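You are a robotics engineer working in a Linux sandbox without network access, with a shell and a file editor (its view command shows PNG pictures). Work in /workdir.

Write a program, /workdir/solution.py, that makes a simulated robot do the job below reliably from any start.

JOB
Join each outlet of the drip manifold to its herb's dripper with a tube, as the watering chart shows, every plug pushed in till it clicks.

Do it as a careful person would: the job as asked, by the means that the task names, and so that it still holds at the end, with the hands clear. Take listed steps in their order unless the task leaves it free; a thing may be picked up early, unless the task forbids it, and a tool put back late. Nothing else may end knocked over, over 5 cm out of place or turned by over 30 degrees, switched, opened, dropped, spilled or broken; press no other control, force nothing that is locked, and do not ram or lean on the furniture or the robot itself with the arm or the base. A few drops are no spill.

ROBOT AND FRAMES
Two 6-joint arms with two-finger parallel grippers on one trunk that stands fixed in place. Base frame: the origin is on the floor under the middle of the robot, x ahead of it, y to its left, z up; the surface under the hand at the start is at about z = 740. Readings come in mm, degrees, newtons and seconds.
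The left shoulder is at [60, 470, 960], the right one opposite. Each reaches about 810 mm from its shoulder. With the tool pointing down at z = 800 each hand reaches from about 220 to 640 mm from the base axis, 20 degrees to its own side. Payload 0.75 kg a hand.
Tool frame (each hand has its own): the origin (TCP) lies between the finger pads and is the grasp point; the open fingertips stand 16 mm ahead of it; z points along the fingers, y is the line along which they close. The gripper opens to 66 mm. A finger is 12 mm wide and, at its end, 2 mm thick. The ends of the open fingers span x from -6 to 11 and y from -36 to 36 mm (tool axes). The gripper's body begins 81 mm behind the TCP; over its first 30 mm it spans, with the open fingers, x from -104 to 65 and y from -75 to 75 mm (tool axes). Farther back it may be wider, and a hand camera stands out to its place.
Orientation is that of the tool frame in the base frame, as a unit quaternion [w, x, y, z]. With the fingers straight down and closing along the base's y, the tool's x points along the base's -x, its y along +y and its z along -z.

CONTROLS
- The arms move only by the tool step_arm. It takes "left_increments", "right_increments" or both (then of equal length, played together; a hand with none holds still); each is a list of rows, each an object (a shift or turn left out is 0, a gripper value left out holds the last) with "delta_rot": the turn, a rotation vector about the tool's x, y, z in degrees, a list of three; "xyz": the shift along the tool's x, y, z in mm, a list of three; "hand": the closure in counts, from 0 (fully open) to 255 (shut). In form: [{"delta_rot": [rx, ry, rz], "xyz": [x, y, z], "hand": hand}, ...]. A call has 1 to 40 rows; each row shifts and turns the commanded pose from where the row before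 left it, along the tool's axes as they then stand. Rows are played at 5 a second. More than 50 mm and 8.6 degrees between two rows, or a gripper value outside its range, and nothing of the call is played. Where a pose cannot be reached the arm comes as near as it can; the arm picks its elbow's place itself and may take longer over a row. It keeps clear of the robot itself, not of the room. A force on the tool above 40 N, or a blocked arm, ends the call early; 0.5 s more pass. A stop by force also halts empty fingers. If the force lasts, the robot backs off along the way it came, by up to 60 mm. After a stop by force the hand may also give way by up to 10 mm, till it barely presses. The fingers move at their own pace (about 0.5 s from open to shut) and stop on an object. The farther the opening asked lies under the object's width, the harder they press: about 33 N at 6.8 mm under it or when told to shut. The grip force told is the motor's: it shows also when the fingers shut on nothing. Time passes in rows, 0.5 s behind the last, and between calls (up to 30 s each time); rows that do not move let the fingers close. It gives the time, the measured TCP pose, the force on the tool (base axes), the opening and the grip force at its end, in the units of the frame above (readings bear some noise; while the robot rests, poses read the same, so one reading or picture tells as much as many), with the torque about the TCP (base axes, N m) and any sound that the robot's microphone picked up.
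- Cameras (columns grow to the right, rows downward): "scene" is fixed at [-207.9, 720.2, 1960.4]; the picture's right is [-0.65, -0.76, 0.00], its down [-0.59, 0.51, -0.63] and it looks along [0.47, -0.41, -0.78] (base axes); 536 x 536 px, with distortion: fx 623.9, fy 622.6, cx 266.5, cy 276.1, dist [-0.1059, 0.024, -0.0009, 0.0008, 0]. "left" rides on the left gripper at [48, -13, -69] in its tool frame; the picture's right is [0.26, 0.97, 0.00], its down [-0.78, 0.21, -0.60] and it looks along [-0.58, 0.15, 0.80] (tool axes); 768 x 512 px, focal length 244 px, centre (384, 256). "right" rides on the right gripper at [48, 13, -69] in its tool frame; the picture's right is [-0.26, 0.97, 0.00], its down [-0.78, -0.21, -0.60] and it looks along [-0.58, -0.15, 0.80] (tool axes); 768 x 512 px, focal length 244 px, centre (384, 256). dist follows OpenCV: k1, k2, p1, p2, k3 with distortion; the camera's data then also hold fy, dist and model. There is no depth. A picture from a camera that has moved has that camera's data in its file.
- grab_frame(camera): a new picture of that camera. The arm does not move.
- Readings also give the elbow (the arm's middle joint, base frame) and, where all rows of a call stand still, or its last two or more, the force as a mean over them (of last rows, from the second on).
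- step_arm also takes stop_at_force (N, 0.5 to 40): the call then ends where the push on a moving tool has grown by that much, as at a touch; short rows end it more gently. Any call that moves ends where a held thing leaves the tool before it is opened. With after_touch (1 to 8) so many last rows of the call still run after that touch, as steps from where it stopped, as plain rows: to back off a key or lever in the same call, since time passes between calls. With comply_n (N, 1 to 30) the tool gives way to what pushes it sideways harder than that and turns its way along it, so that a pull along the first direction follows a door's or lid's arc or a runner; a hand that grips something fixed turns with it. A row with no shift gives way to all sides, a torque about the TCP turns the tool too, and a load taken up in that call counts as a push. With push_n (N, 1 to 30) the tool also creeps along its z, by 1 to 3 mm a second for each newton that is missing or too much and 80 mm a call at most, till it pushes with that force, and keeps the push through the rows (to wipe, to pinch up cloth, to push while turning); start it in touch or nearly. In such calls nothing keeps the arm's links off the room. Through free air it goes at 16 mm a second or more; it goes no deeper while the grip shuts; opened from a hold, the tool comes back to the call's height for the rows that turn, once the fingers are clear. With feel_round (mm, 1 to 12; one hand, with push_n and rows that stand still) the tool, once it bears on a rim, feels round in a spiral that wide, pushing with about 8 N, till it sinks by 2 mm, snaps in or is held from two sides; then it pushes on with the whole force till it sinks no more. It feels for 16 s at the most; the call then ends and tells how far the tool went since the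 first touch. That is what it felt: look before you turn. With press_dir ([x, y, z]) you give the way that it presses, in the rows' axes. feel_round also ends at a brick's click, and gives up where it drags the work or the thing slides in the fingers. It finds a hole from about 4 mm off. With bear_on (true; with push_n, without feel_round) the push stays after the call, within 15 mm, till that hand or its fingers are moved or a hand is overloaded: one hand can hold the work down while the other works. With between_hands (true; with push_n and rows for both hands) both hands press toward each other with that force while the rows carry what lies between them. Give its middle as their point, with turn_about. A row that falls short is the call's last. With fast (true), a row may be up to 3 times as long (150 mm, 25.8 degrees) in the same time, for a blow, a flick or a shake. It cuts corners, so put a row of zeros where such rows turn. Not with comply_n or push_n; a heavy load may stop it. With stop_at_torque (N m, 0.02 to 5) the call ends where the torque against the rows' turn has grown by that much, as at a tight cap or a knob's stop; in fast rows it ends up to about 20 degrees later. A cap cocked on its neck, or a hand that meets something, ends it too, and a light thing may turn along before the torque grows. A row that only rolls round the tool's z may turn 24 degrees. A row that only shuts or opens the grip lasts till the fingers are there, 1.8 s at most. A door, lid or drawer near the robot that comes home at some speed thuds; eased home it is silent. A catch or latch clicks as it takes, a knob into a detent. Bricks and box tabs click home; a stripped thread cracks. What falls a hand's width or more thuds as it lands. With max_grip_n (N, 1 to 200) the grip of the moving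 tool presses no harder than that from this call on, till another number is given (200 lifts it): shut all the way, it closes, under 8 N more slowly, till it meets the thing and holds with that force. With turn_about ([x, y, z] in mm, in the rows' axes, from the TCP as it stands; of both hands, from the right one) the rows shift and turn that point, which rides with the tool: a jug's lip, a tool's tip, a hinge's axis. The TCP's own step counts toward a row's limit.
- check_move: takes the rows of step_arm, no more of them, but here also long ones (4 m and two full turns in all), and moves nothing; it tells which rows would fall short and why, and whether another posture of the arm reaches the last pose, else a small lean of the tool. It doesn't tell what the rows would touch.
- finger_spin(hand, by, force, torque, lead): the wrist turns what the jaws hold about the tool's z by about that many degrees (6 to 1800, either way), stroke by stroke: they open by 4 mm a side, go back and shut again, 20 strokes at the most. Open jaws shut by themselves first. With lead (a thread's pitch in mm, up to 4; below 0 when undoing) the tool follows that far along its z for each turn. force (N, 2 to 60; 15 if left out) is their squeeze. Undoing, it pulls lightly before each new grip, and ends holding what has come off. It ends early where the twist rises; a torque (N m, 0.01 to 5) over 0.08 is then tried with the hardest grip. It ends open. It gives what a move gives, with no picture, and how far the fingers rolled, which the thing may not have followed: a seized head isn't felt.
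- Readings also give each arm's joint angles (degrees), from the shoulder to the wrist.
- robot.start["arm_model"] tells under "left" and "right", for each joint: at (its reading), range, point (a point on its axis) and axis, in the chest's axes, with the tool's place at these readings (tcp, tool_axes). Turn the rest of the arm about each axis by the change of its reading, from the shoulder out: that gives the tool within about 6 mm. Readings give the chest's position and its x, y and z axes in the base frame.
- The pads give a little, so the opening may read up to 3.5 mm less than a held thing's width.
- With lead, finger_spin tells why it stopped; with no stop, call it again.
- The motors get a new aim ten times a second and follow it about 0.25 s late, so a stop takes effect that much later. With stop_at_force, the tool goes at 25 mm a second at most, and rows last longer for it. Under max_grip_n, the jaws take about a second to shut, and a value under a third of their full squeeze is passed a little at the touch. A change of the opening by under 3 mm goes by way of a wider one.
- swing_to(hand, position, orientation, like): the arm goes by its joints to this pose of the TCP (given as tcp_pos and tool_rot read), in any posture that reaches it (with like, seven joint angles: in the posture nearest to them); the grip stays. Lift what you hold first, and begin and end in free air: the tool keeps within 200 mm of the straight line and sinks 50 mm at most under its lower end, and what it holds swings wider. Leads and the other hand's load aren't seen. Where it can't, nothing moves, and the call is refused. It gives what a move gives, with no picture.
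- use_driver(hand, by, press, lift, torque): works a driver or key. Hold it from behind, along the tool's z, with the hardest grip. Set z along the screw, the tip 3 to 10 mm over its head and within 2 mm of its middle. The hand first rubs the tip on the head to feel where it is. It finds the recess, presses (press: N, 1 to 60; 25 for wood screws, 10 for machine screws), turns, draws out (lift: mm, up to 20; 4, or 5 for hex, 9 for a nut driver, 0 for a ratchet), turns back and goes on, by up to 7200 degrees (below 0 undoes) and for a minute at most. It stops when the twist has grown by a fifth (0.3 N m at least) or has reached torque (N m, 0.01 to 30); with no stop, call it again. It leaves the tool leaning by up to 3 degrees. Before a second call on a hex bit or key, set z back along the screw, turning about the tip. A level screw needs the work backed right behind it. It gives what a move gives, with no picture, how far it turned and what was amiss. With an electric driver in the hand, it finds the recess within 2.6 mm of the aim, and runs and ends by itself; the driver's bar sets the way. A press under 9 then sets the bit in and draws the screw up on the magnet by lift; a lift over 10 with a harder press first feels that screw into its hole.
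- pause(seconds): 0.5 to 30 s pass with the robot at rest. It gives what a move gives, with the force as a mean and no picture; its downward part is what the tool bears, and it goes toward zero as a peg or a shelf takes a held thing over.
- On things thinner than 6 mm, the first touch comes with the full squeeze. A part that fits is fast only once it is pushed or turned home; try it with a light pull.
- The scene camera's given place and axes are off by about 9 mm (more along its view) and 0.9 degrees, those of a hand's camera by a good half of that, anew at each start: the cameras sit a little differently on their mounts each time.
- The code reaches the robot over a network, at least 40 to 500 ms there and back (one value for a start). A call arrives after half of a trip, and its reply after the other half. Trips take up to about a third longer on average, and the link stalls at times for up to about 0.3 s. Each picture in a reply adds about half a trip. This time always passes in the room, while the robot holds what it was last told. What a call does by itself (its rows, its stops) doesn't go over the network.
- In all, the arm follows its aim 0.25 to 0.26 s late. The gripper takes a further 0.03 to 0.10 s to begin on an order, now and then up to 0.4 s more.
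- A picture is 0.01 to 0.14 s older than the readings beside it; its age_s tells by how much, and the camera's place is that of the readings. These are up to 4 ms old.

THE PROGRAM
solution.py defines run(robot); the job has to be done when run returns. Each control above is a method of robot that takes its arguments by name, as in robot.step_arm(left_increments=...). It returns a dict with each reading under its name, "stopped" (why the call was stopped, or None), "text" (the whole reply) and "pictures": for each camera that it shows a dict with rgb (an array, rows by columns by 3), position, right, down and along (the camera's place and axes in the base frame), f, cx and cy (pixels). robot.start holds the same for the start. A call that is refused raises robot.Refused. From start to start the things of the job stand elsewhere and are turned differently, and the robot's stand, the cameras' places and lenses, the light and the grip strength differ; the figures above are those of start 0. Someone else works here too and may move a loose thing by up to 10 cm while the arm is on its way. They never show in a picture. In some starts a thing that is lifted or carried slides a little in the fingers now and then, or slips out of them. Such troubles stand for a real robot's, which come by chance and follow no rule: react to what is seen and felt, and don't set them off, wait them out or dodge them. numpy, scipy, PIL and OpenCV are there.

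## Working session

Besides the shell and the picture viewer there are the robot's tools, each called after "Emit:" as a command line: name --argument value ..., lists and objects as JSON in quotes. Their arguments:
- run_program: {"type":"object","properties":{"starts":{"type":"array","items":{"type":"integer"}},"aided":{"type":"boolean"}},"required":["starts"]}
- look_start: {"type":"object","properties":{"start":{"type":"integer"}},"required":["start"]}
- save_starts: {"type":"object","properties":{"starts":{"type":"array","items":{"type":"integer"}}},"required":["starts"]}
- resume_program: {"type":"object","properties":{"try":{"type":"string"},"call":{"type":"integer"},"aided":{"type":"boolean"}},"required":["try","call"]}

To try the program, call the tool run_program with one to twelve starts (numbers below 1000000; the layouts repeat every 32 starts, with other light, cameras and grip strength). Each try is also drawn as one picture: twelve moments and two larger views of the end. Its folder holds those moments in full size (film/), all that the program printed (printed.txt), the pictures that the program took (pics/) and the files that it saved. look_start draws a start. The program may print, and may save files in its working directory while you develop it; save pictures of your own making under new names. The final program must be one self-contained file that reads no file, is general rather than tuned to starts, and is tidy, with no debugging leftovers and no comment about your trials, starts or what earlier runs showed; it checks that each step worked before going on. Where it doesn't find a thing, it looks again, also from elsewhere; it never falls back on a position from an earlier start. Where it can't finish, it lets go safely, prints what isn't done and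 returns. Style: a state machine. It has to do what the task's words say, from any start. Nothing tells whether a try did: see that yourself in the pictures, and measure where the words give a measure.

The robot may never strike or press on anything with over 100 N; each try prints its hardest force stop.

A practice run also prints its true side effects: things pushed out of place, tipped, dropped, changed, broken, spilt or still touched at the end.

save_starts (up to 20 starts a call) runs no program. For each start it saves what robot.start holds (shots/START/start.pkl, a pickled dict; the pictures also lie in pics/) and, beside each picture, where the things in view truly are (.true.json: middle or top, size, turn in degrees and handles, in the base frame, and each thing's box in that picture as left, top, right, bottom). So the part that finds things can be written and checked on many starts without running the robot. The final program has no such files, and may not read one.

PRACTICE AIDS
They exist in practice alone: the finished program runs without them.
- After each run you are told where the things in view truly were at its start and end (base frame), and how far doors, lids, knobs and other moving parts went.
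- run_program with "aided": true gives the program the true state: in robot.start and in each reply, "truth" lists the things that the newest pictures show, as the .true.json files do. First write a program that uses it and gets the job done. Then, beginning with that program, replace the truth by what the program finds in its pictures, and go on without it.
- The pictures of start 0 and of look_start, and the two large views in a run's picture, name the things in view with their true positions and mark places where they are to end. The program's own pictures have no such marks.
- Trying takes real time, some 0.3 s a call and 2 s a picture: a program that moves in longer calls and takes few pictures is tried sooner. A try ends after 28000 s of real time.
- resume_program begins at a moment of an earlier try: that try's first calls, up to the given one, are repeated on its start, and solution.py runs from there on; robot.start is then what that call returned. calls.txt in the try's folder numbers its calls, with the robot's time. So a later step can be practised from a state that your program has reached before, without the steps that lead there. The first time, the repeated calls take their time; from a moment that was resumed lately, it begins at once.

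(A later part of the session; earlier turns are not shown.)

```bash
cd /workdir/dev/src; cat d_sockets.py e_plugs.py
```

```text
# ----------------------------------------------------------------------------------- sockets

SOCKET_RADIUS, HOLE_RADIUS = 9.0, 3.6
WORK_MIDDLE, WORK_REACH = (490.0, 70.0), (170.0, 340.0)


@dataclass(eq=False)
class Row:
    """Six sockets in a line, from left to right.

    bulk lists the boxes that make up what bears them: how far each goes ahead of the line and
    behind it, half its length, and its top. slants are the angles from square at which a hand
    may come, the best first; pitches bound its pitch, and finger_room is how far it may open
    there. taken holds the numbers of the plugged sockets.
    """
    name: str
    spacing: float
    height: float
    colour: object
    bulk: tuple
    slants: tuple
    pitches: tuple
    finger_room: float
    middle: np.ndarray = None
    azimuth: float = -90.0
    taken: set = field(default_factory=set)

    def sockets(self):
        steps = (np.arange(6) - 2.5) * self.spacing
        return np.r_[self.middle, self.height] + steps[:, None] * heading(self.azimuth)


def shades(rgb):
    """How far green lies under red, and blue under green, as shares of red."""
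    red = rgb[..., 0] + 12
    return (rgb[..., 0] - rgb[..., 1]) / red, (rgb[..., 1] - rgb[..., 2]) / red


def brass(rgb):
    redder, yellower = shades(rgb)
    return ramp(yellower, 0.15, 0.35) * ramp(redder, -0.04, 0.03) * ramp(redder, 0.4, 0.3)


def red(rgb):
    redder, yellower = shades(rgb)
    return ramp(redder, 0.2, 0.4) * ramp(yellower, 0.14, 0.07)


def outlet_row():
    return Row("outlet", 34.0, 789.0, brass, ((48, 28, 137, 775), (9, 9, 95, 820)),
               tuple(range(0, 61, 5)), (25, 78), 27.0)


def dripper_row():
    return Row("dripper", 72.0, 819.0, red, ((22, 80, 227, 803), (9, 9, 190, 850), (-20, 75, 210, 880)),
               (60, 65, 55, 70, 50, 45), (30, 63), 36.0)


def ring_score(image, shown, step):
    """For each place of a flattened picture, how well its edges follow circles around it."""
    image = cv2.GaussianBlur(image, (0, 0), 0.45 / step)
    across, down = (cv2.Sobel(image, cv2.CV_32F, *order, scale=1 / (8 * step))
                    for order in ((1, 0), (0, 1)))
    strength = (across ** 2 + down ** 2).sum(2) + 15 ** 2
    double_cos = (across ** 2 - down ** 2).sum(2) / strength * shown
    double_sin = 2 * (across * down).sum(2) / strength * shown
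    reach = int((SOCKET_RADIUS + 2) / step)
    y, x = np.mgrid[-reach:reach + 1, -reach:reach + 1] * step
    bands = [np.exp(-0.5 * ((np.hypot(x, y) - radius) / 0.6) ** 2)
             for radius in (HOLE_RADIUS, SOCKET_RADIUS)]
    kernel = sum(band / band.sum() for band in bands) / len(bands)
    twice = 2 * np.arctan2(y, x)
    return (cv2.filter2D(double_cos.astype(np.float32), -1, kernel * np.cos(twice))
            + cv2.filter2D(double_sin.astype(np.float32), -1, kernel * np.sin(twice)))


def find_sockets(picture, row, around, reach, step=1.0):
    """Tops of such sockets within reach (along x and y) of a place, the clearest first."""
    margin = SOCKET_RADIUS + 4
    columns, rows = (2 * int((r + margin) / step) + 1 for r in reach)
    origin = np.array([around[0] - columns // 2 * step, around[1] - rows // 2 * step, row.height])
    image, shown = picture.flatten(origin, [step, 0, 0], [0, step, 0], columns, rows)
    tinted = cv2.blur(row.colour(image) * shown.astype(np.float32), (int(26 / step) | 1,) * 2)
    score = ring_score(image, shown, step) * (tinted > 0.03)
    peaks = (score == cv2.dilate(score, np.ones((int(15 / step) | 1,) * 2))) & (score > 0.3)
    edge = int(margin / step)
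    found = []
    for y, x in np.argwhere(peaks[edge:-edge, edge:-edge]) + edge:
        trim = [(line[0] - line[2]) / (2 * (line[0] - 2 * line[1] + line[2]) - 1e-9)
                for line in (score[y, x - 1:x + 2], score[y - 1:y + 2, x])]
        found.append((float(score[y, x]), origin + step * np.array([x + trim[0], y + trim[1], 0])))
    return sorted(found, key=lambda hit: -hit[0])


def whole_row(picture, row):
    """The clearest six tops that stand evenly spaced from left to right, or None."""
    hits = [hit for hit in find_sockets(picture, row, WORK_MIDDLE, WORK_REACH) if hit[0] > 0.4]
    places = np.array([place for _, place in hits])
    best, best_score = None, 6 * 0.5
    for first in places:
        for last in places:
            span = last - first
            if abs(norm(span) / (5 * row.spacing) - 1) > 0.16 or span[1] > -0.6 * norm(span):
                continue
            gaps = np.linalg.norm(first + np.linspace(0, 1, 6)[:, None, None] * span - places, axis=2)
            score = sum(hits[i][0] for i in gaps.argmin(1))
            if gaps.min(1).max() < 0.28 * row.spacing and score > best_score:
                best, best_score = places[gaps.argmin(1)], score
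    return best


def sightings(picture, row, tolerance, step=0.7):
    """The row's sockets that are seen near their places, as pairs of number and pixel."""
    seen = []
    tops = row.sockets()
    for number in np.flatnonzero(picture.shows(picture.project(tops), margin=8)):
        if unit(picture.position - tops[number])[2] > 0.42:
            hits = find_sockets(picture, row, tops[number], (tolerance, tolerance), step)
            if hits and hits[0][0] > 0.45:
                seen.append((number, picture.project(hits[0][1])))
    return seen


def adjust(arms, rows, seen):
    """Fits the joints' offsets and the rows' poses to what was seen; gives the misses in px."""
    seen = [(picture, row, [n for n, _ in pairs], np.array([pixel for _, pixel in pairs]))
            for picture, row, pairs in seen if pairs]
    spread = np.tile([1.0, 0.3, 0.3, 2.5, 2.5, 2.5, 0.6, 0.6, 0.6], len(arms))

    def misses(values):
        for arm, own in zip(arms, values[:len(spread)].reshape(len(arms), -1)):
            arm.offsets, arm.tool_shift = own[:6].copy(), own[6:].copy()
        for row, own in zip(rows, values[len(spread):].reshape(-1, 3)):
            row.middle, row.azimuth = own[:2].copy(), own[2]
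        for picture in {picture for picture, *_ in seen}:
            picture.place()
        return np.concatenate([(picture.project(row.sockets()[numbers]) - pixels).ravel()
                               for picture, row, numbers, pixels in seen])

    start = np.concatenate([np.r_[arm.offsets, arm.tool_shift] for arm in arms]
                           + [np.r_[row.middle, row.azimuth] for row in rows])
    fit = least_squares(lambda v: np.r_[misses(v), v[:len(spread)] / spread], start, loss="soft_l1")
    return np.linalg.norm(misses(fit.x).reshape(-1, 2), axis=1)


def calibrate_joints(arms, rows, pictures):
    """Finds the rows, and the offsets of the joints with which all pictures agree on them."""
    seen = []
    for row in rows:
        for picture in pictures:
            six = whole_row(picture, row)
            if six is not None:
                row.middle, row.azimuth = six.mean(0)[:2], azimuth_of(six[-1] - six[0])
                seen.append((picture, row, list(enumerate(picture.project(six)))))
    if len({row.name for _, row, _ in seen}) < len(rows):
        raise Setback("the outlets and drippers are not all in sight")
    for tolerance in (30, 14, 8, 4, None):
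        misses = adjust(arms, rows, seen)
        for picture in pictures:
            picture.place()
        if tolerance:
            distinct = [row for row in rows if row.spacing > 2 * tolerance]
            seen = ([entry for entry in seen if entry[1] not in distinct]
                    + [(picture, row, sightings(picture, row, tolerance))
                       for picture in pictures for row in distinct])
    for arm in arms:
        if sum(len(pairs) for picture, _, pairs in seen if picture.arm is arm) < 14:
            raise Setback(f"the {arm.side} camera has seen too few sockets")
    if np.percentile(misses, 80) > 1.5:
        raise Setback("the pictures of the sockets disagree")
    return misses


# ------------------------------------------------------------------------------------- plugs

PLUG_RADIUS, PLUG_LENGTH = 7.0, 24.0
STEM_LENGTH, BOOT_LENGTH, TUBE_RADIUS = 10.0, 8.0, 3.0
GRIP_POINT = np.array([PAD_MIDDLE, 0, 4.0])


@dataclass
class Plug:
    """The middle of a plug's orange body, and the direction from its tube to its stem."""
    middle: np.ndarray
    axis: np.ndarray
    quality: float = 1.0

    def along(self, distance):
        return self.middle + distance * self.axis

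    @property
    def pitch(self):
        """Of a plug in the tool frame: the pitch of the fingers at which it stands upright."""
        return float(np.degrees(np.arctan2(self.axis[0], self.axis[2])))

    def seen_from(self, position, axes):
        return Plug(axes.T @ (self.middle - position), axes.T @ self.axis, self.quality)

    def carried_by(self, position, axes):
        return Plug(position + axes @ self.middle, axes @ self.axis, self.quality)


def vividness(rgb):
    """How pure an orange this is. Glare makes the plugs paler, and overexposure yellower."""
    level = rgb[..., 0]
    chroma = level - rgb[..., 2]
    hue = (rgb[..., 1] - rgb[..., 2]) / np.maximum(chroma, 1)
    return (np.minimum(chroma / (np.minimum(level, 180) + 12), 0.8) * ramp(level, 18, 34)
            * ramp(hue, 0.26, 0.36) * ramp(hue - 0.5 * ramp(level, 235, 252), 0.72, 0.62))


def orange(rgb):
    return ramp(vividness(rgb), 0.3, 0.48)


def darkness(image):
    """How much darker than their surroundings the narrow things in a flattened picture are."""
    grey = cv2.GaussianBlur(image.mean(2), (0, 0), 1)
    return 1 - grey / (cv2.morphologyEx(grey, cv2.MORPH_CLOSE, np.ones((21, 21))) + 1)


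def orange_spots(picture, least, floors=(0.39,)):
    """The pixels of each patch that is more vivid than one of the floors."""
    image, spots = vividness(cv2.GaussianBlur(picture.rgb, (0, 0), 0.8)), []
    for floor in floors:
        mask = (image > floor).astype(np.uint8)
        for operation in (cv2.MORPH_CLOSE, cv2.MORPH_OPEN):
            mask = cv2.morphologyEx(mask, operation, np.ones((3, 3), np.uint8))
        _, labels, stats, _ = cv2.connectedComponentsWithStats(mask, connectivity=4)
        spots += [np.argwhere(labels[y:y + h, x:x + w] == i)[:, ::-1] + [x, y]
                  for i, (x, y, w, h, area) in enumerate(stats) if i and area >= least]
    return spots


def body_outline(plug, picture):
    """Pixels along the outline of the plug's orange: side, stem end, side, tube end.

    An end face that is seen at a low angle shines grey, and is left out.
    """
    sight = picture.position - plug.middle
    height = sight @ plug.axis
    toward = sight - height * plug.axis
    grazing = np.arccos(min(PLUG_RADIUS / norm(toward), 0.9))
    toward = unit(toward)
    aside = np.cross(plug.axis, toward)
    half, line, arc = PLUG_LENGTH / 2, np.linspace(-0.85, 0.85, 9), np.linspace(-0.8, 0.8, 9)

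    def rim(end):
        faces_camera = height * end > half + 0.3 * norm(sight)
        return np.pi - arc * (np.pi - grazing) if faces_camera else arc * grazing

    angles = np.r_[np.full(9, -grazing), rim(1), np.full(9, grazing), rim(-1)[::-1]]
    heights = half * np.r_[line, np.ones(9), -line, -np.ones(9)]
    return picture.project(plug.middle + heights[:, None] * plug.axis + PLUG_RADIUS
                           * (np.cos(angles)[:, None] * toward + np.sin(angles)[:, None] * aside))


def body_edges(plug, picture, window, blocked):
    """Where the orange ends, across each pixel of the outline: edges, normals and weights."""
    outline = body_outline(plug, picture)
    normals = unit(np.gradient(outline.reshape(4, 9, 2), axis=1).reshape(-1, 2)[:, ::-1] * [1, -1])
    normals *= np.sign(((outline - outline.mean(0)) * normals).sum(1))[:, None]
    steps = np.arange(-window - 3, window + 3.01, 0.5)
    colours = sample(picture.rgb, outline[:, None] + steps[:, None] * normals[:, None])
    likeness = ramp(vividness(colours), 0.15, 0.65)
    places = np.arange(6, len(steps) - 6)
    drop = sum(likeness[:, places - k] - likeness[:, places + k] for k in (1, 2, 4, 6)) / 4
    change = np.linalg.norm(colours[:, places + 1] - colours[:, places - 1], axis=2)
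    best = (drop * (change + 10) * (1 - 0.2 * np.abs(steps[places]) / window)).argmax(1)
    each = np.arange(len(outline))
    near = colours[each[:, None], places[best][:, None] + np.arange(-5, 6)]
    contrast = near[:, 0] - near[:, -1]
    inside = ((near - near[:, -1:]) * contrast[:, None]).sum(2) / ((contrast ** 2).sum(1) + 1)[:, None]
    offset = steps[places[best]] + 0.5 * (np.clip(inside, 0, 1).sum(1) - 5.5)
    edges = outline + offset[:, None] * normals
    return edges, normals, ramp(drop[each, best], 0.15, 0.4) * picture.shows(edges, blocked, 1)


def fit_plug(guess, pictures, stiffness, windows=(6, 3, 2), blocked=(1, -1)):
    """The pose of the plug that best explains its outline in the pictures.

    stiffness(plug) gives further residuals for what is known beforehand; blocked names the
    fingers that can hide the plug. The quality is the share of the outline that was found.
    """
    first = unit(np.cross(guess.axis, np.eye(3)[np.abs(guess.axis).argmin()]))
    leans = np.radians([first, np.cross(guess.axis, first)])

    def posed(values):
        return Plug(guess.middle + values[:3], unit(guess.axis + values[3:] @ leans))

    values = np.zeros(5)
    for window in windows:
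        found = [body_edges(posed(values), picture, window, blocked) for picture in pictures]

        def residuals(trial):
            plug = posed(trial)
            return np.concatenate([2 * weights * ((body_outline(plug, picture) - edges) * normals).sum(1)
                                   for picture, (edges, normals, weights) in zip(pictures, found)]
                                  + [stiffness(plug)])

        fit = least_squares(residuals, values, loss="soft_l1", max_nfev=15, xtol=1e-3, ftol=1e-3)
        values = fit.x
    weights = np.concatenate([weights for _, _, weights in found])
    plug = posed(values)
    plug.quality = float(((weights > 0.5) & (np.abs(fit.fun[:len(weights)]) < 2.5)).mean())
    return plug


def lying_plugs(picture, around, reach):
    """Rough poses of the level plug bodies near a place; each may point either way."""
    half = int(reach) + 22
    origin = around - [half, half, 0]
    image, shown = picture.flatten(origin, [1, 0, 0], [0, 1, 0], 2 * half + 1, 2 * half + 1)
    colour = cv2.morphologyEx(orange(image) * shown.astype(np.float32), cv2.MORPH_CLOSE, np.ones((3, 3)))
    y, x = np.mgrid[-22:23, -22:23]
    azimuths, scores = np.arange(0, 180, 10), []
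    for cos, sin, _ in map(heading, azimuths):
        along, aside = np.abs(x * cos + y * sin), np.abs(y * cos - x * sin)
        body, ends, sides = (part / part.sum() for part in ((along < 12) & (aside < 6.5),
                                                            (np.abs(along - 18) < 3) & (aside < 6),
                                                            (along < 12) & (np.abs(aside - 9.5) < 1.5)))
        scores.append(cv2.filter2D(colour, -1, body - 0.6 * ends - 0.5 * sides))
    score, best = np.max(scores, 0), np.argmax(scores, 0)
    peaks = np.argwhere((score > 0.45) & (score == cv2.dilate(score, np.ones((13, 13)))))
    return [Plug(origin + [x, y, 0], heading(azimuths[best[y, x]]), score[y, x]) for y, x in peaks]


def tube_likeness(picture, plug):
    """How unbroken a dark line leaves the plug at its tube end."""
    aside = unit(np.cross(plug.middle - picture.position, plug.axis))
    image, _ = picture.flatten(plug.middle - 25 * aside, -plug.axis, aside, 60, 51)
    along = np.arange(16.0, 44.0)
    lines = [np.c_[along, 25 + shift + slope * (along - 12) + bend * (along - 12) ** 2]
             for shift in (-1, 0, 1) for slope in (-0.15, 0, 0.15) for bend in np.linspace(-0.008, 0.008, 7)]
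    dark = sample(darkness(image), np.array(lines))
    return (dark.mean(1) + dark[:, :7].mean(1) + np.percentile(dark, 10, axis=1)).max() / 3


def plugs_on_table(picture, around=None, reach=np.inf):
    """The plugs that lie on the table; if a place is given, those within reach of it."""
    height = TABLE_Z + PLUG_RADIUS
    guesses, plugs = [], []
    for pixels in orange_spots(picture, 15):
        points = picture.at_height(pixels, height)
        middle, size = points.mean(0), np.ptp(points, axis=0).max()
        if (size < 80 and norm(middle - picture.position) < 480
                and (around is None or norm(middle - around) < reach + size / 2)):
            guesses += lying_plugs(picture, middle, size / 2)
    for guess in sorted(guesses, key=lambda guess: -guess.quality):
        if all(norm(guess.middle - plug.middle) > 12 for plug in plugs):
            body = fit_plug(guess, [picture], lambda plug: [2 * (plug.middle[2] - height),
                                                            80 * plug.axis[2]], (4, 3, 2))
            behind, ahead = (tube_likeness(picture, Plug(body.middle, way * body.axis)) for way in (1, -1))
            if body.quality > 0.45 and max(behind, ahead) > 0.25:
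                sureness = ramp(abs(behind - ahead), -0.05, 0.15)
                plugs.append(Plug(body.middle, body.axis * (1 if behind > ahead else -1),
                                  body.quality * sureness))
    return plugs


def plugs_in_air(picture, expected, reach):
    """The plugs within reach of the expected one that point about as it does, the likeliest first."""
    plugs = []
    for pixels in orange_spots(picture, 60, (0.39, 0.6)):
        rays = picture.ray(pixels)
        sight = unit(rays.mean(0))
        solid_angle = ((rays @ picture.axes[:, 2]) ** 3).sum() / picture.focal ** 2
        endwise = sight @ expected.axis
        sidewise = (1 - endwise ** 2) ** 0.5
        area = PLUG_RADIUS * (2 * PLUG_LENGTH * sidewise + np.pi * PLUG_RADIUS * abs(endwise))
        distance = (area / solid_angle) ** 0.5
        longest = np.linalg.eigh(np.cov(rays.T))[1][:, -1]
        axis = endwise * sight + sidewise * longest * np.sign(longest @ expected.axis)
        guess = Plug(picture.position + distance * sight,
                     axis if angle_between(axis, expected.axis) < 70 else expected.axis)
        if norm(guess.middle - expected.middle) < reach + 0.25 * distance:
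            plug = fit_plug(guess, [picture], lambda plug: 6 * (plug.axis - expected.axis))
            if plug.quality > 0.55 and norm(plug.middle - expected.middle) < reach:
                plugs.append(plug)
    return sorted(plugs, key=lambda plug: norm(plug.middle - expected.middle) / reach - 3 * plug.quality)


def sight_plug(arm, expected, reach):
    """A view of the hanging plug: the place of the camera, and the plug as seen from there."""
    for _ in range(2):
        picture = arm.look()
        found = plugs_in_air(picture, expected, reach)
        if found:
            return picture.position, found[0]
        arm.rest(1)
    raise Setback("the hanging plug is not seen")


def sight_still_plug(arm, expected, reach):
    """A view of the hanging plug once it has stopped swinging."""
    camera, plug = sight_plug(arm, expected, reach)
    for _ in range(8):
        arm.rest(0.5)
        before, (camera, plug) = plug, sight_plug(arm, expected, reach)
        if angle_between(plug.middle - camera, before.middle - camera) < 0.5:
            return camera, plug
    raise Setback("the hanging plug does not come to rest")


def merged(views):
    """One plug from several views; each tells far more across its line of sight than along it."""
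    def blend(vectors, trust):
        sights = [unit(plug.middle - camera) for camera, plug in views]
        weights = [np.eye(3) - (1 - trust) * np.outer(sight, sight) for sight in sights]
        weights[-1] = 4 * weights[-1] - 3 * trust * np.outer(sights[-1], sights[-1])
        return np.linalg.solve(sum(weights), sum(map(np.matmul, weights, vectors)))

    return Plug(blend([plug.middle for _, plug in views], 0.02),
                unit(blend([plug.axis for _, plug in views], 0.15)))


def plug_in_hand(picture, expected):
    """The pose in the tool frame of the plug between the shut fingers; it may have slid or turned."""
    pose = picture.tool_position, picture.tool_axes
    near_finger = (1 if picture.arm.mount[0][1] > 0 else -1,)

    def fitted(guess, windows, trust):
        def flat_between_pads(plug):
            own = plug.seen_from(*pose)
            return np.r_[5 * own.middle[1], 150 * own.axis[1], 60 * trust * (own.axis - guess.axis),
                         trust * (own.middle - guess.middle)]

        return fit_plug(guess.carried_by(*pose), [picture], flat_between_pads, windows,
                        near_finger).seen_from(*pose)

    plug = fitted(expected, (5, 3, 2), 0.25)
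    if min(plug.quality, expected.quality) < 0.45:
        moved = max((fitted(Plug(GRIP_POINT + about_y(pivot) @ (expected.along(slide) - GRIP_POINT),
                                 about_y(pivot) @ expected.axis), (10, 5, 3, 2), 0.1)
                     for pivot in (0, 22, -22, 44, -44) for slide in (0, -7, 7)), key=lambda plug: plug.quality)
        plug = moved if moved.quality > plug.quality + 0.05 else plug
    if plug.quality < 0.35:
        raise Setback("the plug is not clearly seen between the fingers")
    if norm(plug.middle - expected.middle) < 2.5 and angle_between(plug.axis, expected.axis) < 6:
        return Plug((plug.middle + expected.middle) / 2, unit(plug.axis + expected.axis), plug.quality)
    return plug
```

```bash
cd /workdir/dev/src; cat g_tubes.py h_rows.py z_dev.py; cat ../off.py ../ed.py
```

```text
# ---------------------------------------------------------------------------- picking up tubes

TRACE_STEP, TRACE_START, TRACE_END = 4.0, 20.0, 124.0


@dataclass
class Pick:
    """A way to grip a tube: tail is the length of tube left between the fingers and the plug."""
    plug: Plug
    point: np.ndarray
    axes: np.ndarray
    opening: float
    tail: float
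    cost: float

    def pose(self, gap):
        """The tool pose at which the fingertips are this far short of the tube's middle."""
        return self.point - self.axes @ [PAD_MIDDLE, 0, FINGER_TIP + gap], self.axes


class Obstacles:
    """The boxes that a hand has to keep clear of."""

    def __init__(self, rows, chart_stand):
        self.boxes = []
        for row in rows:
            axes = about_z(row.azimuth + 90)
            for ahead, behind, half_length, top in row.bulk:
                self.boxes.append((np.r_[row.middle, 0], axes, [-ahead, -half_length, TABLE_Z],
                                   [behind, half_length, top]))
        self.boxes.append((np.r_[chart_stand[:2], TABLE_Z], about_z(chart_stand[2]) @ about_y(CHART_LEAN),
                           [0, -405, 0], [120, 20, 310]))

    def clearance(self, points):
        gaps = []
        for origin, axes, low, high in self.boxes:
            own = (points - origin) @ axes
            gaps.append(np.linalg.norm(own - np.clip(own, low, high), axis=1).min())
        return min(gaps)


def hand_points(opening):
    """Tool-frame points on the outside of the fingers, the gripper's body and the camera."""
    fingers = [[PAD_MIDDLE + edge * (5 + 0.25 * (FINGER_TIP - z)), side * (opening / 2 + thickness), z]
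               for z, thickness in ((16, 2), (0, 7), (-20, 20), (-30, 30), (-40, 38), (-60, 45), (-81, 45))
               for edge in (-1, 0, 1) for side in (-1, 1)]
    body = [[x, y, z] for x in (-111, -55, 0, 65) for y in (-55, 0, 55) for z in (-90, -135)]
    camera = [[x, y, z] for x, z in ((35, -55), (68, -52), (78, -85)) for y in (-37, 0, 37)]
    return np.array(fingers + body + camera, float)


def trace_tube(picture, plug, normal):
    """Follows the tube from the plug, in the plane through it that has this normal.

    Gives points on the tube at even steps, its direction there, and the free room beside it.
    """
    frame = np.array([-plug.axis, unit(np.cross(normal, -plug.axis))])
    centre = np.array([20, 120])
    origin = plug.middle - (PLUG_RADIUS - TUBE_RADIUS) * normal - centre @ frame
    image, shown = picture.flatten(origin, *frame, int(TRACE_END) + 45, 2 * centre[1])
    dark = darkness(image)
    ridge = np.where(shown, cv2.GaussianBlur(ramp(dark, 0.15, 0.75), (0, 0), 1.3), 0.2).astype(np.float32)
    stuff = np.maximum(ramp(dark, 0.35, 0.55), orange(image)) * shown.astype(np.float32)

    paths = (centre + np.c_[np.full(7, TRACE_START), np.arange(-3, 4)])[:, None]
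    courses, scores = np.zeros(7), -0.02 * np.arange(-3, 4) ** 2
    bends = np.radians(np.arange(-12, 13, 3))
    for _ in range(int((TRACE_END - TRACE_START) / TRACE_STEP)):
        courses = (courses[:, None] + bends).ravel()
        paths = np.repeat(paths, len(bends), 0)
        ends = paths[:, -1] + TRACE_STEP * np.c_[np.cos(courses), np.sin(courses)]
        scores = (scores[:, None] - 5 * bends ** 2).ravel() + sample(ridge, ends)
        order = np.argsort(-scores)
        cells = np.round(np.c_[ends, 15 * courses])[order]
        kept = order[np.sort(np.unique(cells, axis=0, return_index=True)[1])[:120]]
        paths, courses, scores = np.concatenate([paths, ends[:, None]], 1)[kept], courses[kept], scores[kept]
    path = paths[0]
    tangents = unit(np.gradient(cv2.blur(path, (1, 5), borderType=cv2.BORDER_REPLICATE), axis=0))
    offsets = np.arange(6.0, 24.0)
    beside = path[:, None, None] + (np.array([offsets, -offsets])[..., None]
                                    * (tangents[:, ::-1] * [1, -1])[:, None, None])
    crowded = (sample(stuff, beside) > 0.5).any(1)
    room = np.where(crowded.any(1), offsets[crowded.argmax(1)], offsets[-1])
    room[sample(ridge, path) < 0.4] = 0
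    room = cv2.erode(room[:, None], np.ones((5, 1)))[:, 0]
    return origin + path @ frame, tangents @ frame, room


def plan_pick(arm, picture, plug, obstacles):
    """The best way for this arm to grip the tube a little behind the plug, or None."""
    points, tangents, room = trace_tube(picture, plug, UP)
    tails = TRACE_START + TRACE_STEP * np.arange(len(points))
    options = [(abs(tails[i] - 56) / 25 + abs(pitch) / 25 + abs(roll) / 8 + max(17 - room[i], 0) / 3,
                i, pitch, roll)
               for i in np.flatnonzero((tails >= 44) & (tails <= TRACE_END - 10) & (room >= 8))
               for pitch in (0, 12, 24, 36, -15) for roll in (0, -10, 10, -20, 20)]
    for cost, i, pitch, roll in sorted(options):
        opening = np.clip(room[i] + 4, 13, 24 - 0.45 * abs(roll))
        axes = about_z(azimuth_of(tangents[i])) @ turn([roll, 0, 0]) @ pointing(0, pitch)
        pick = Pick(plug, points[i], axes, opening, tails[i], cost + 4 * (1 - plug.quality))
        position = pick.pose(-TUBE_RADIUS)[0]
        if (arm.reaches(position, axes) and arm.reaches(*pick.pose(90))
                and obstacles.clearance(position + hand_points(opening) @ axes.T) > 6):
            return pick
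    return None


# --------------------------------------------------------------------- keeping track of a row

SEAT_HEIGHT = PLUG_LENGTH / 2
BLOCK_HALF_LENGTH, BLOCK_TOP = 107.0, 775.0


def green(rgb):
    return ramp((rgb[..., 1] - rgb[..., 0]) / (rgb[..., 1] + 12), 0.08, 0.2)


def follow_manifold(picture, row):
    """Moves the outlets to where the picture shows them, free or plugged, and their green block."""
    free = np.array([top[:2] for score, top in find_sockets(picture, row, row.middle, (150, 215))
                     if score > 0.35]).reshape(-1, 2)
    plugged = np.array([picture.at_height(pixels.mean(0), row.height + SEAT_HEIGHT)[:2]
                        for pixels in orange_spots(picture, 60)]).reshape(-1, 2)
    marks = [plugged if number in row.taken else free for number in range(6)]
    slack = np.array([10.0 if number in row.taken else 5.0 for number in range(6)])
    steps = (np.arange(6) - 2.5) * row.spacing
    greenness = (2 * green(cv2.GaussianBlur(picture.rgb, (0, 0), 1)) - 1) * (1 - picture.finger_mask())
    block_ends = np.array([[end * (BLOCK_HALF_LENGTH + beyond), -ahead, BLOCK_TOP] for end in (-1, 1)
                           for beyond in (-28, -21, -14, -7, 7, 14, 21, 28) for ahead in (0, 12, 22, 32)])
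    on_block = np.sign(BLOCK_HALF_LENGTH - np.abs(block_ends[:, 0]))

    def agreement(middle, azimuth):
        tops = middle + steps[:, None] * heading(azimuth)[:2]
        gaps = np.array([np.linalg.norm(own - top, axis=1).min(initial=99) for own, top in zip(marks, tops)])
        pixels = picture.project(np.r_[middle, 0] + block_ends @ about_z(azimuth).T)
        inside = ((pixels > 0) & (pixels < picture.size - 1)).all(1)
        return (ramp(gaps / slack, 2, 0.6).sum() + 5 * (sample(greenness, pixels) * on_block * inside).mean()
                - 0.6 * ramp(norm(middle - row.middle), 8, 24) - abs(azimuth - row.azimuth) / 60)

    poses = [(row.middle, row.azimuth)]
    for first, second in combinations(range(6), 2):
        for a, b in product(marks[first], marks[second]):
            azimuth = azimuth_of(b - a)
            if abs(norm(b - a) - (steps[second] - steps[first])) < 8 and abs(azimuth + 90) < 50:
                middle = (a + b - (steps[first] + steps[second]) * heading(azimuth)[:2]) / 2
                poses.append((middle, azimuth))
    scores = np.array([agreement(*pose) for pose in poses])
    best = 0 if scores[0] > scores.max() - 0.4 else scores.argmax()
    rival = max((score for score, (middle, _) in zip(scores, poses) if norm(middle - poses[best][0]) > 20),
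                default=0)
    if scores[best] < max(3.5, rival + 1):
        raise Setback("the outlets are not clearly in sight")
    row.middle, row.azimuth = poses[best]
    return scores[best], rival


def socket_top(pictures, row, expected, tolerance):
    """The top of the free socket near the expected place, from the pictures that show it."""
    seen = []
    for picture in pictures:
        hits = find_sockets(picture, row, expected, (tolerance, tolerance), 0.5)
        if hits and hits[0][0] > 0.32:
            seen.append((picture, picture.project(hits[0][1])))
    if not seen or seen[-1][0] is not pictures[-1]:
        raise Setback(f"the {row.name} is not where it was")
    return least_squares(lambda top: np.r_[np.concatenate([picture.project(top) - pixel
                                                           for picture, pixel in seen]),
                                           1.2 * (top[2] - row.height)], expected, loss="soft_l1").x


def sits_in(picture, top):
    """Whether the picture shows a plug pushed fully into the socket that has this top."""
    seated = Plug(top + SEAT_HEIGHT * UP, -UP)
    plug = fit_plug(seated, [picture], lambda plug: np.r_[0.4 * (plug.middle - seated.middle)[:2],
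                                                          60 * plug.axis[:2]], (5, 3, 2))
    return plug.quality > 0.5 and norm(plug.middle - seated.middle) < 5




# ---- development wrapper (not part of the final program)
import pickle, traceback, sys, time as _time
np.set_printoptions(precision=1, suppress=True, linewidth=200)
RESUME = None
STOP_CALL, STOP_SETBACKS = 700, 4
_OUT = open('out.txt', 'w'); _LOG = []; _N = [0, 0, 0.0]; _T0 = _time.time()
def say(*a): _OUT.write(' '.join(map(str, a)) + '\n'); _OUT.flush()
_print = print
def print(*a): _print(f'[{_N[0]} t={_N[2]:.0f}]', *a); say('!!', *a)
class _Proxy:
    def __init__(s, r): s.r, s.start, s.Refused, s.truth = r, r.start, r.Refused, None
    def __getattr__(s, n):
        f = getattr(s.r, n)
        def g(**k):
            r = f(**k); _N[0] += 1
            if n == 'grab_frame':
                _N[1] += 1; s.truth = r.get('truth')
            else:
                _N[2] = r['time']; t = f'{_N[0]} t={r["time"]:.0f}'
                for side in ('left', 'right'):
                    if side + '_increments' in k:
                        t += f" {side[0]}{len(k[side + '_increments'])} {np.array(r[side + '_tcp_pos']).round().astype(int)} F={np.array(r[side + '_wrist_force']).round().astype(int)} w={r[side + '_gripper_width']}"
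                extra = [l for l in r['text'].split('\n') if not l.startswith(('time', 'left_', 'right_', 'chest', 'left joints', 'right joints'))]
                say(t, *extra)
                if r.get('heard') and not ('push_n' in k and r['heard'] in ('snap', ['snap'])): _print(f"[{_N[0]}] heard", r.get('heard'))
            return r
        return g
def _plain(v):
    if isinstance(v, Plug): return ('Plug', v.__dict__)
    return v
def _rich(v):
    return Plug(**v[1]) if isinstance(v, tuple) and v and isinstance(v[0], str) else v
def _state(job):
    d = {k: v for k, v in job.__dict__.items() if k not in ('robot', 'steps', 'advance', 'left', 'right', 'holder', 'inserter', 'outlets', 'drippers')}
    return dict(job={k: _plain(v) for k, v in d.items()}, arms={a.side: {k: _plain(v) for k, v in a.__dict__.items() if k not in ('robot', 'partner')} for a in (job.left, job.right)},
                rows=[(r.middle, r.azimuth, set(r.taken)) for r in (job.outlets, job.drippers)], holder=job.holder and job.holder.side)
def _restore(job, d):
    for k, v in d['job'].items(): setattr(job, k, _rich(v))
    for a in (job.left, job.right): a.__dict__.update({k: _rich(v) for k, v in d['arms'][a.side].items()})
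    for r, v in zip((job.outlets, job.drippers), d['rows']): r.middle, r.azimuth, r.taken = v
    if d['holder']: job.holder, job.inserter = (job.left, job.right) if d['holder'] == 'left' else (job.right, job.left)
def _spy(name, fmt):
    f = globals()[name]
    def g(*a, **k):
        r = f(*a, **k); say('   ', name, fmt(r, *a, **k)); return r
    globals()[name] = g
_pl = lambda p: f'{p.middle} {np.round(p.axis * 100).astype(int)} q={p.quality:.2f}'
_spy('plugs_in_air', lambda r, *a: '; '.join(map(_pl, r)) + ' exp ' + _pl(a[1]))
_spy('merged', lambda r, *a: _pl(r))
_spy('plug_in_hand', lambda r, *a: ' exp '.join(f'{r.middle} pitch {np.degrees(np.arctan2(r.axis[0], r.axis[2])):.0f} q={r.quality:.2f}' for r in (r, a[1])))
_TOP = []
_spy('socket_top', lambda r, *a: _TOP.insert(0, r) or f'{r} moved {r - a[2]}')
_spy('follow_manifold', lambda r, *a: f'{a[1].middle} {a[1].azimuth:.1f} {np.array(r)}')
_spy('plan_pick', lambda r, *a: _pl(a[2]) + (f' -> {r.point} tail {r.tail} open {r.opening} cost {r.cost:.1f} z {np.round(r.axes[:, 2] * 100)}' if r else ' none'))
_spy('calibrate_joints', lambda r, *a: f'n={len(r)} med={np.median(r):.2f} ' + ' '.join(str(x.offsets) for x in a[0]) + ' ' + ' '.join(f'{x.middle} {x.azimuth:.0f}' for x in a[1]))
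_spy('match_labels', lambda r, *a: r)
def run(robot):
    rb = _Proxy(robot); job = Job(rb); state = State.SURVEY; states = {}
    look, settle = Arm.look, Arm.settle
    def look2(s):
        p = look(s); say(f'{_N[0]} PIC {_N[1] - 1} {s.side}', *[(*map(int, t['centre']), t['tilt']) for t in rb.truth or [] if t['name'] == 'tube plug' and t['centre'][2] > 845])
        _LOG.append(dict(call=_N[0], side=s.side, joints=p.joints, opening=p.opening, focal=p.focal, centre=p.centre, truth=rb.truth)); return p
    def settle2(s, position, axes, *a, **k):
        settle(s, position, axes, *a, **k); say('    settled', s.position - position)
    Arm.look, Arm.settle = look2, settle2
    real_play = play
    def play2(rows, **k):
        a = next(iter(rows))
        if 'push_n' not in k: return real_play(rows, **k)
        tip = lambda: a.load.carried_by(*a.pose).along(STEM_TIP) - _TOP[0]
        t0 = tip(); r = real_play(rows, **k); t1 = tip(); h = about_z(azimuth_of(a.axes[:, 2]))
        say('    PUSH', a.side[0], 'd' if _TOP[0][2] > 805 else 'o', 'snap' if 'snap' in str(r.get('heard')) else '----', 'before', t0 @ h, 'after', t1 @ h, a.load.middle, round(a.load.pitch), 'az', round(azimuth_of(a.axes[:, 2]))); return r
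    globals()['play'] = play2
    if RESUME:
        name, d = pickle.load(open(f'/workdir/runs/{RESUME[0]}/log.pkl', 'rb'))[1][RESUME[1]]
        _restore(job, d); state = State[name]; _N[0] = RESUME[1]
    advance = job.advance
    def advance2(state):
        if _N[0] > STOP_CALL or job.setbacks > STOP_SETBACKS: return State.DONE
        states[_N[0]] = (state.name, pickle.loads(pickle.dumps(_state(job))))
        say(f'== {state.name} call {_N[0]} outlet {job.outlet} real {_time.time() - _T0:.0f}'); return advance(state)
    job.advance = advance2
    try:
        job.run(state)
    except Exception:
        say(traceback.format_exc()); _print(traceback.format_exc()[-600:])
    states[10 ** 6] = ('DONE', _state(job))
    _print('taken', sorted(job.outlets.taken), sorted(job.drippers.taken), f'calls {_N[0]} pics {_N[1]} t {_N[2]:.0f} real {_time.time() - _T0:.0f}')
    pickle.dump((_LOG, states), open('log.pkl', 'wb'))
# offline harness
import pickle,glob,os,sys,time,numpy as np
np.set_printoptions(precision=2,suppress=True,linewidth=200)
for f in sorted(glob.glob('/workdir/dev/src/[a-y]_*.py')): exec(compile(open(f).read(),f,'exec'))
class Fake:
    def __init__(s,start): s.start=start
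    def grab_frame(s,camera): return {'pictures':{camera:s.pic}}
def survey(s,run='018'):
    rb=Fake(pickle.load(open(f'/workdir/shots/{s}/start.pkl','rb'))); A={k:Arm(rb,k) for k in('left','right')}; P=[]
    first={k:Picture(A[k],rb.start['pictures'][k]) for k in A}
    for d in pickle.load(open(f'/workdir/runs/{run}_start{s}/d.pkl','rb')):
        a=A[d['side']]; a.take_readings(d['reading']); rb.pic=d['pic']; p=a.look(); p.truth=d['truth']; P.append(p)
    calibrate_mount(A['left'],[first['left'],P[0],P[1]]); calibrate_mount(A['right'],[first['right'],P[6],P[7]])
    for k,ii in (('left',(0,1)),('right',(6,7))):
        calibrate_colours(A[k],[P[i] for i in ii])
        for i,p in enumerate(P):
            if p.arm is A[k] and i not in ii: p.rgb*=A[k].colour_gains
    for p in P: p.place()
    return A,P
def show(ims,n,sc=1,name='m'):
    ims=[np.clip(i,0,255).astype(np.uint8) for i in ims]; ims=[cv2.cvtColor(i,cv2.COLOR_GRAY2BGR) if i.ndim==2 else i[...,::-1] for i in ims]
    h=max(i.shape[0] for i in ims); w=max(i.shape[1] for i in ims); ims=[cv2.copyMakeBorder(np.ascontiguousarray(i),0,h-i.shape[0]+2,0,w-i.shape[1]+2,0) for i in ims]
    while len(ims)%n: ims.append(ims[0]*0)
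    m=np.vstack([np.hstack(ims[i:i+n]) for i in range(0,len(ims),n)])
    cv2.imwrite(f'/workdir/dev/{name}.png',cv2.resize(m,None,fx=sc,fy=sc,interpolation=cv2.INTER_AREA if sc<1 else cv2.INTER_CUBIC))
def calibrated(s,run='018',idx=(9,2,3,5,8,10,0,1,6,7)):
    A,P=survey(s,run); arms=list(A.values()); V=[P[i] for i in idx]
    O=outlet_row(); Dr=dripper_row()
    m=calibrate_joints(arms,[O,Dr],V)
    for p in P: p.place()
    return A,P,O,Dr,m
def cached(s):
    f=f'/workdir/dev/cal{s}.pkl'
    if not os.path.exists(f):
        A,P,O,Dr,m=calibrated(s)
        pickle.dump(({k:(a.offsets,a.tool_shift) for k,a in A.items()},(O.middle,O.azimuth,Dr.middle,Dr.azimuth)),open(f,'wb'))
    A,P=survey(s); c,r=pickle.load(open(f,'rb'))
    for k in A: A[k].offsets,A[k].tool_shift=c[k]
    for p in P: p.place()
    O=outlet_row(); Dr=dripper_row(); O.middle,O.azimuth,Dr.middle,Dr.azimuth=r
    return A,P,O,Dr
GOOD=(0,2,3,4,5,6,7,10,11)
class Run:
    """pictures of a dev run, with the calibration of its end"""
    def __init__(s,name):
        s.dir=glob.glob(f'/workdir/runs/{name}')[0]; s.log,s.states=pickle.load(open(s.dir+'/log.pkl','rb'))
        s.files=[f for f in sorted(glob.glob(s.dir+'/pics/*.png'),key=lambda f:int(f.split('/')[-1].split('_')[0])) if '/000_' not in f]
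        s.files=s.files[len(s.files)-len(s.log):]
        s.job=Job(Fake(pickle.load(open('/workdir/shots/0/start.pkl','rb')))); s.at(10**6)
    def at(s,call):
        d=s.states[max(k for k in s.states if k<=call)][1]; j=s.job
        for k,v in d['job'].items():
            if isinstance(v,tuple) and v and isinstance(v[0],str): v=Plug(**v[1]) if v[0]=='Plug' else State[v[1]]
            setattr(j,k,v)
        for a in (j.left,j.right): a.__dict__.update({k:Plug(**v[1]) if isinstance(v,tuple) and isinstance(v[0],str) else v for k,v in d['arms'][a.side].items()})
        for r,v in zip((j.outlets,j.drippers),d['rows']): r.middle,r.azimuth,r.taken=v
        if d['holder']: j.holder,j.inserter=(j.left,j.right) if d['holder']=='left' else (j.right,j.left)
        return j
    def pic(s,i):
        d=s.log[i]; a=getattr(s.job,d['side']); a.joints,a.opening=d['joints'],d['opening']
        p=Picture(a,dict(rgb=cv2.imread(s.files[i])[...,::-1],f=d['focal'],cx=d['centre'][0],cy=d['centre'][1]))
        p.call=d['call']; p.truth=[t for t in d['truth'] or [] if t['name']=='tube plug']; return p
def draw(p,plug,sc=4,h=55):
    o=body_outline(plug,p); c=np.round(o.mean(0)).astype(int); c=np.clip(c,h,p.size-h)
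    im=cv2.resize(p.rgb[c[1]-h:c[1]+h,c[0]-h:c[0]+h],None,fx=sc,fy=sc,interpolation=cv2.INTER_CUBIC)
    for q in (o-c+h+.5)*sc-.5: cv2.circle(im,tuple(np.round(q).astype(int).tolist()),1,(0,255,255),-1)
    return im[::-1,::-1]
def sub(f,a,b):
    f='/workdir/dev/src/'+f; s=open(f).read(); assert s.count(a)==1,(f,a,s.count(a)); open(f,'w').write(s.replace(a,b))
def cut(f,a,b,new):
    """replace from the start of a up to the start of b (None: the end)"""
    f='/workdir/dev/src/'+f; s=open(f).read(); assert s.count(a)==1,(f,a,s.count(a)); i=s.index(a); j=len(s) if b is None else s.index(b,i+1); open(f,'w').write(s[:i]+new+s[j:])
```

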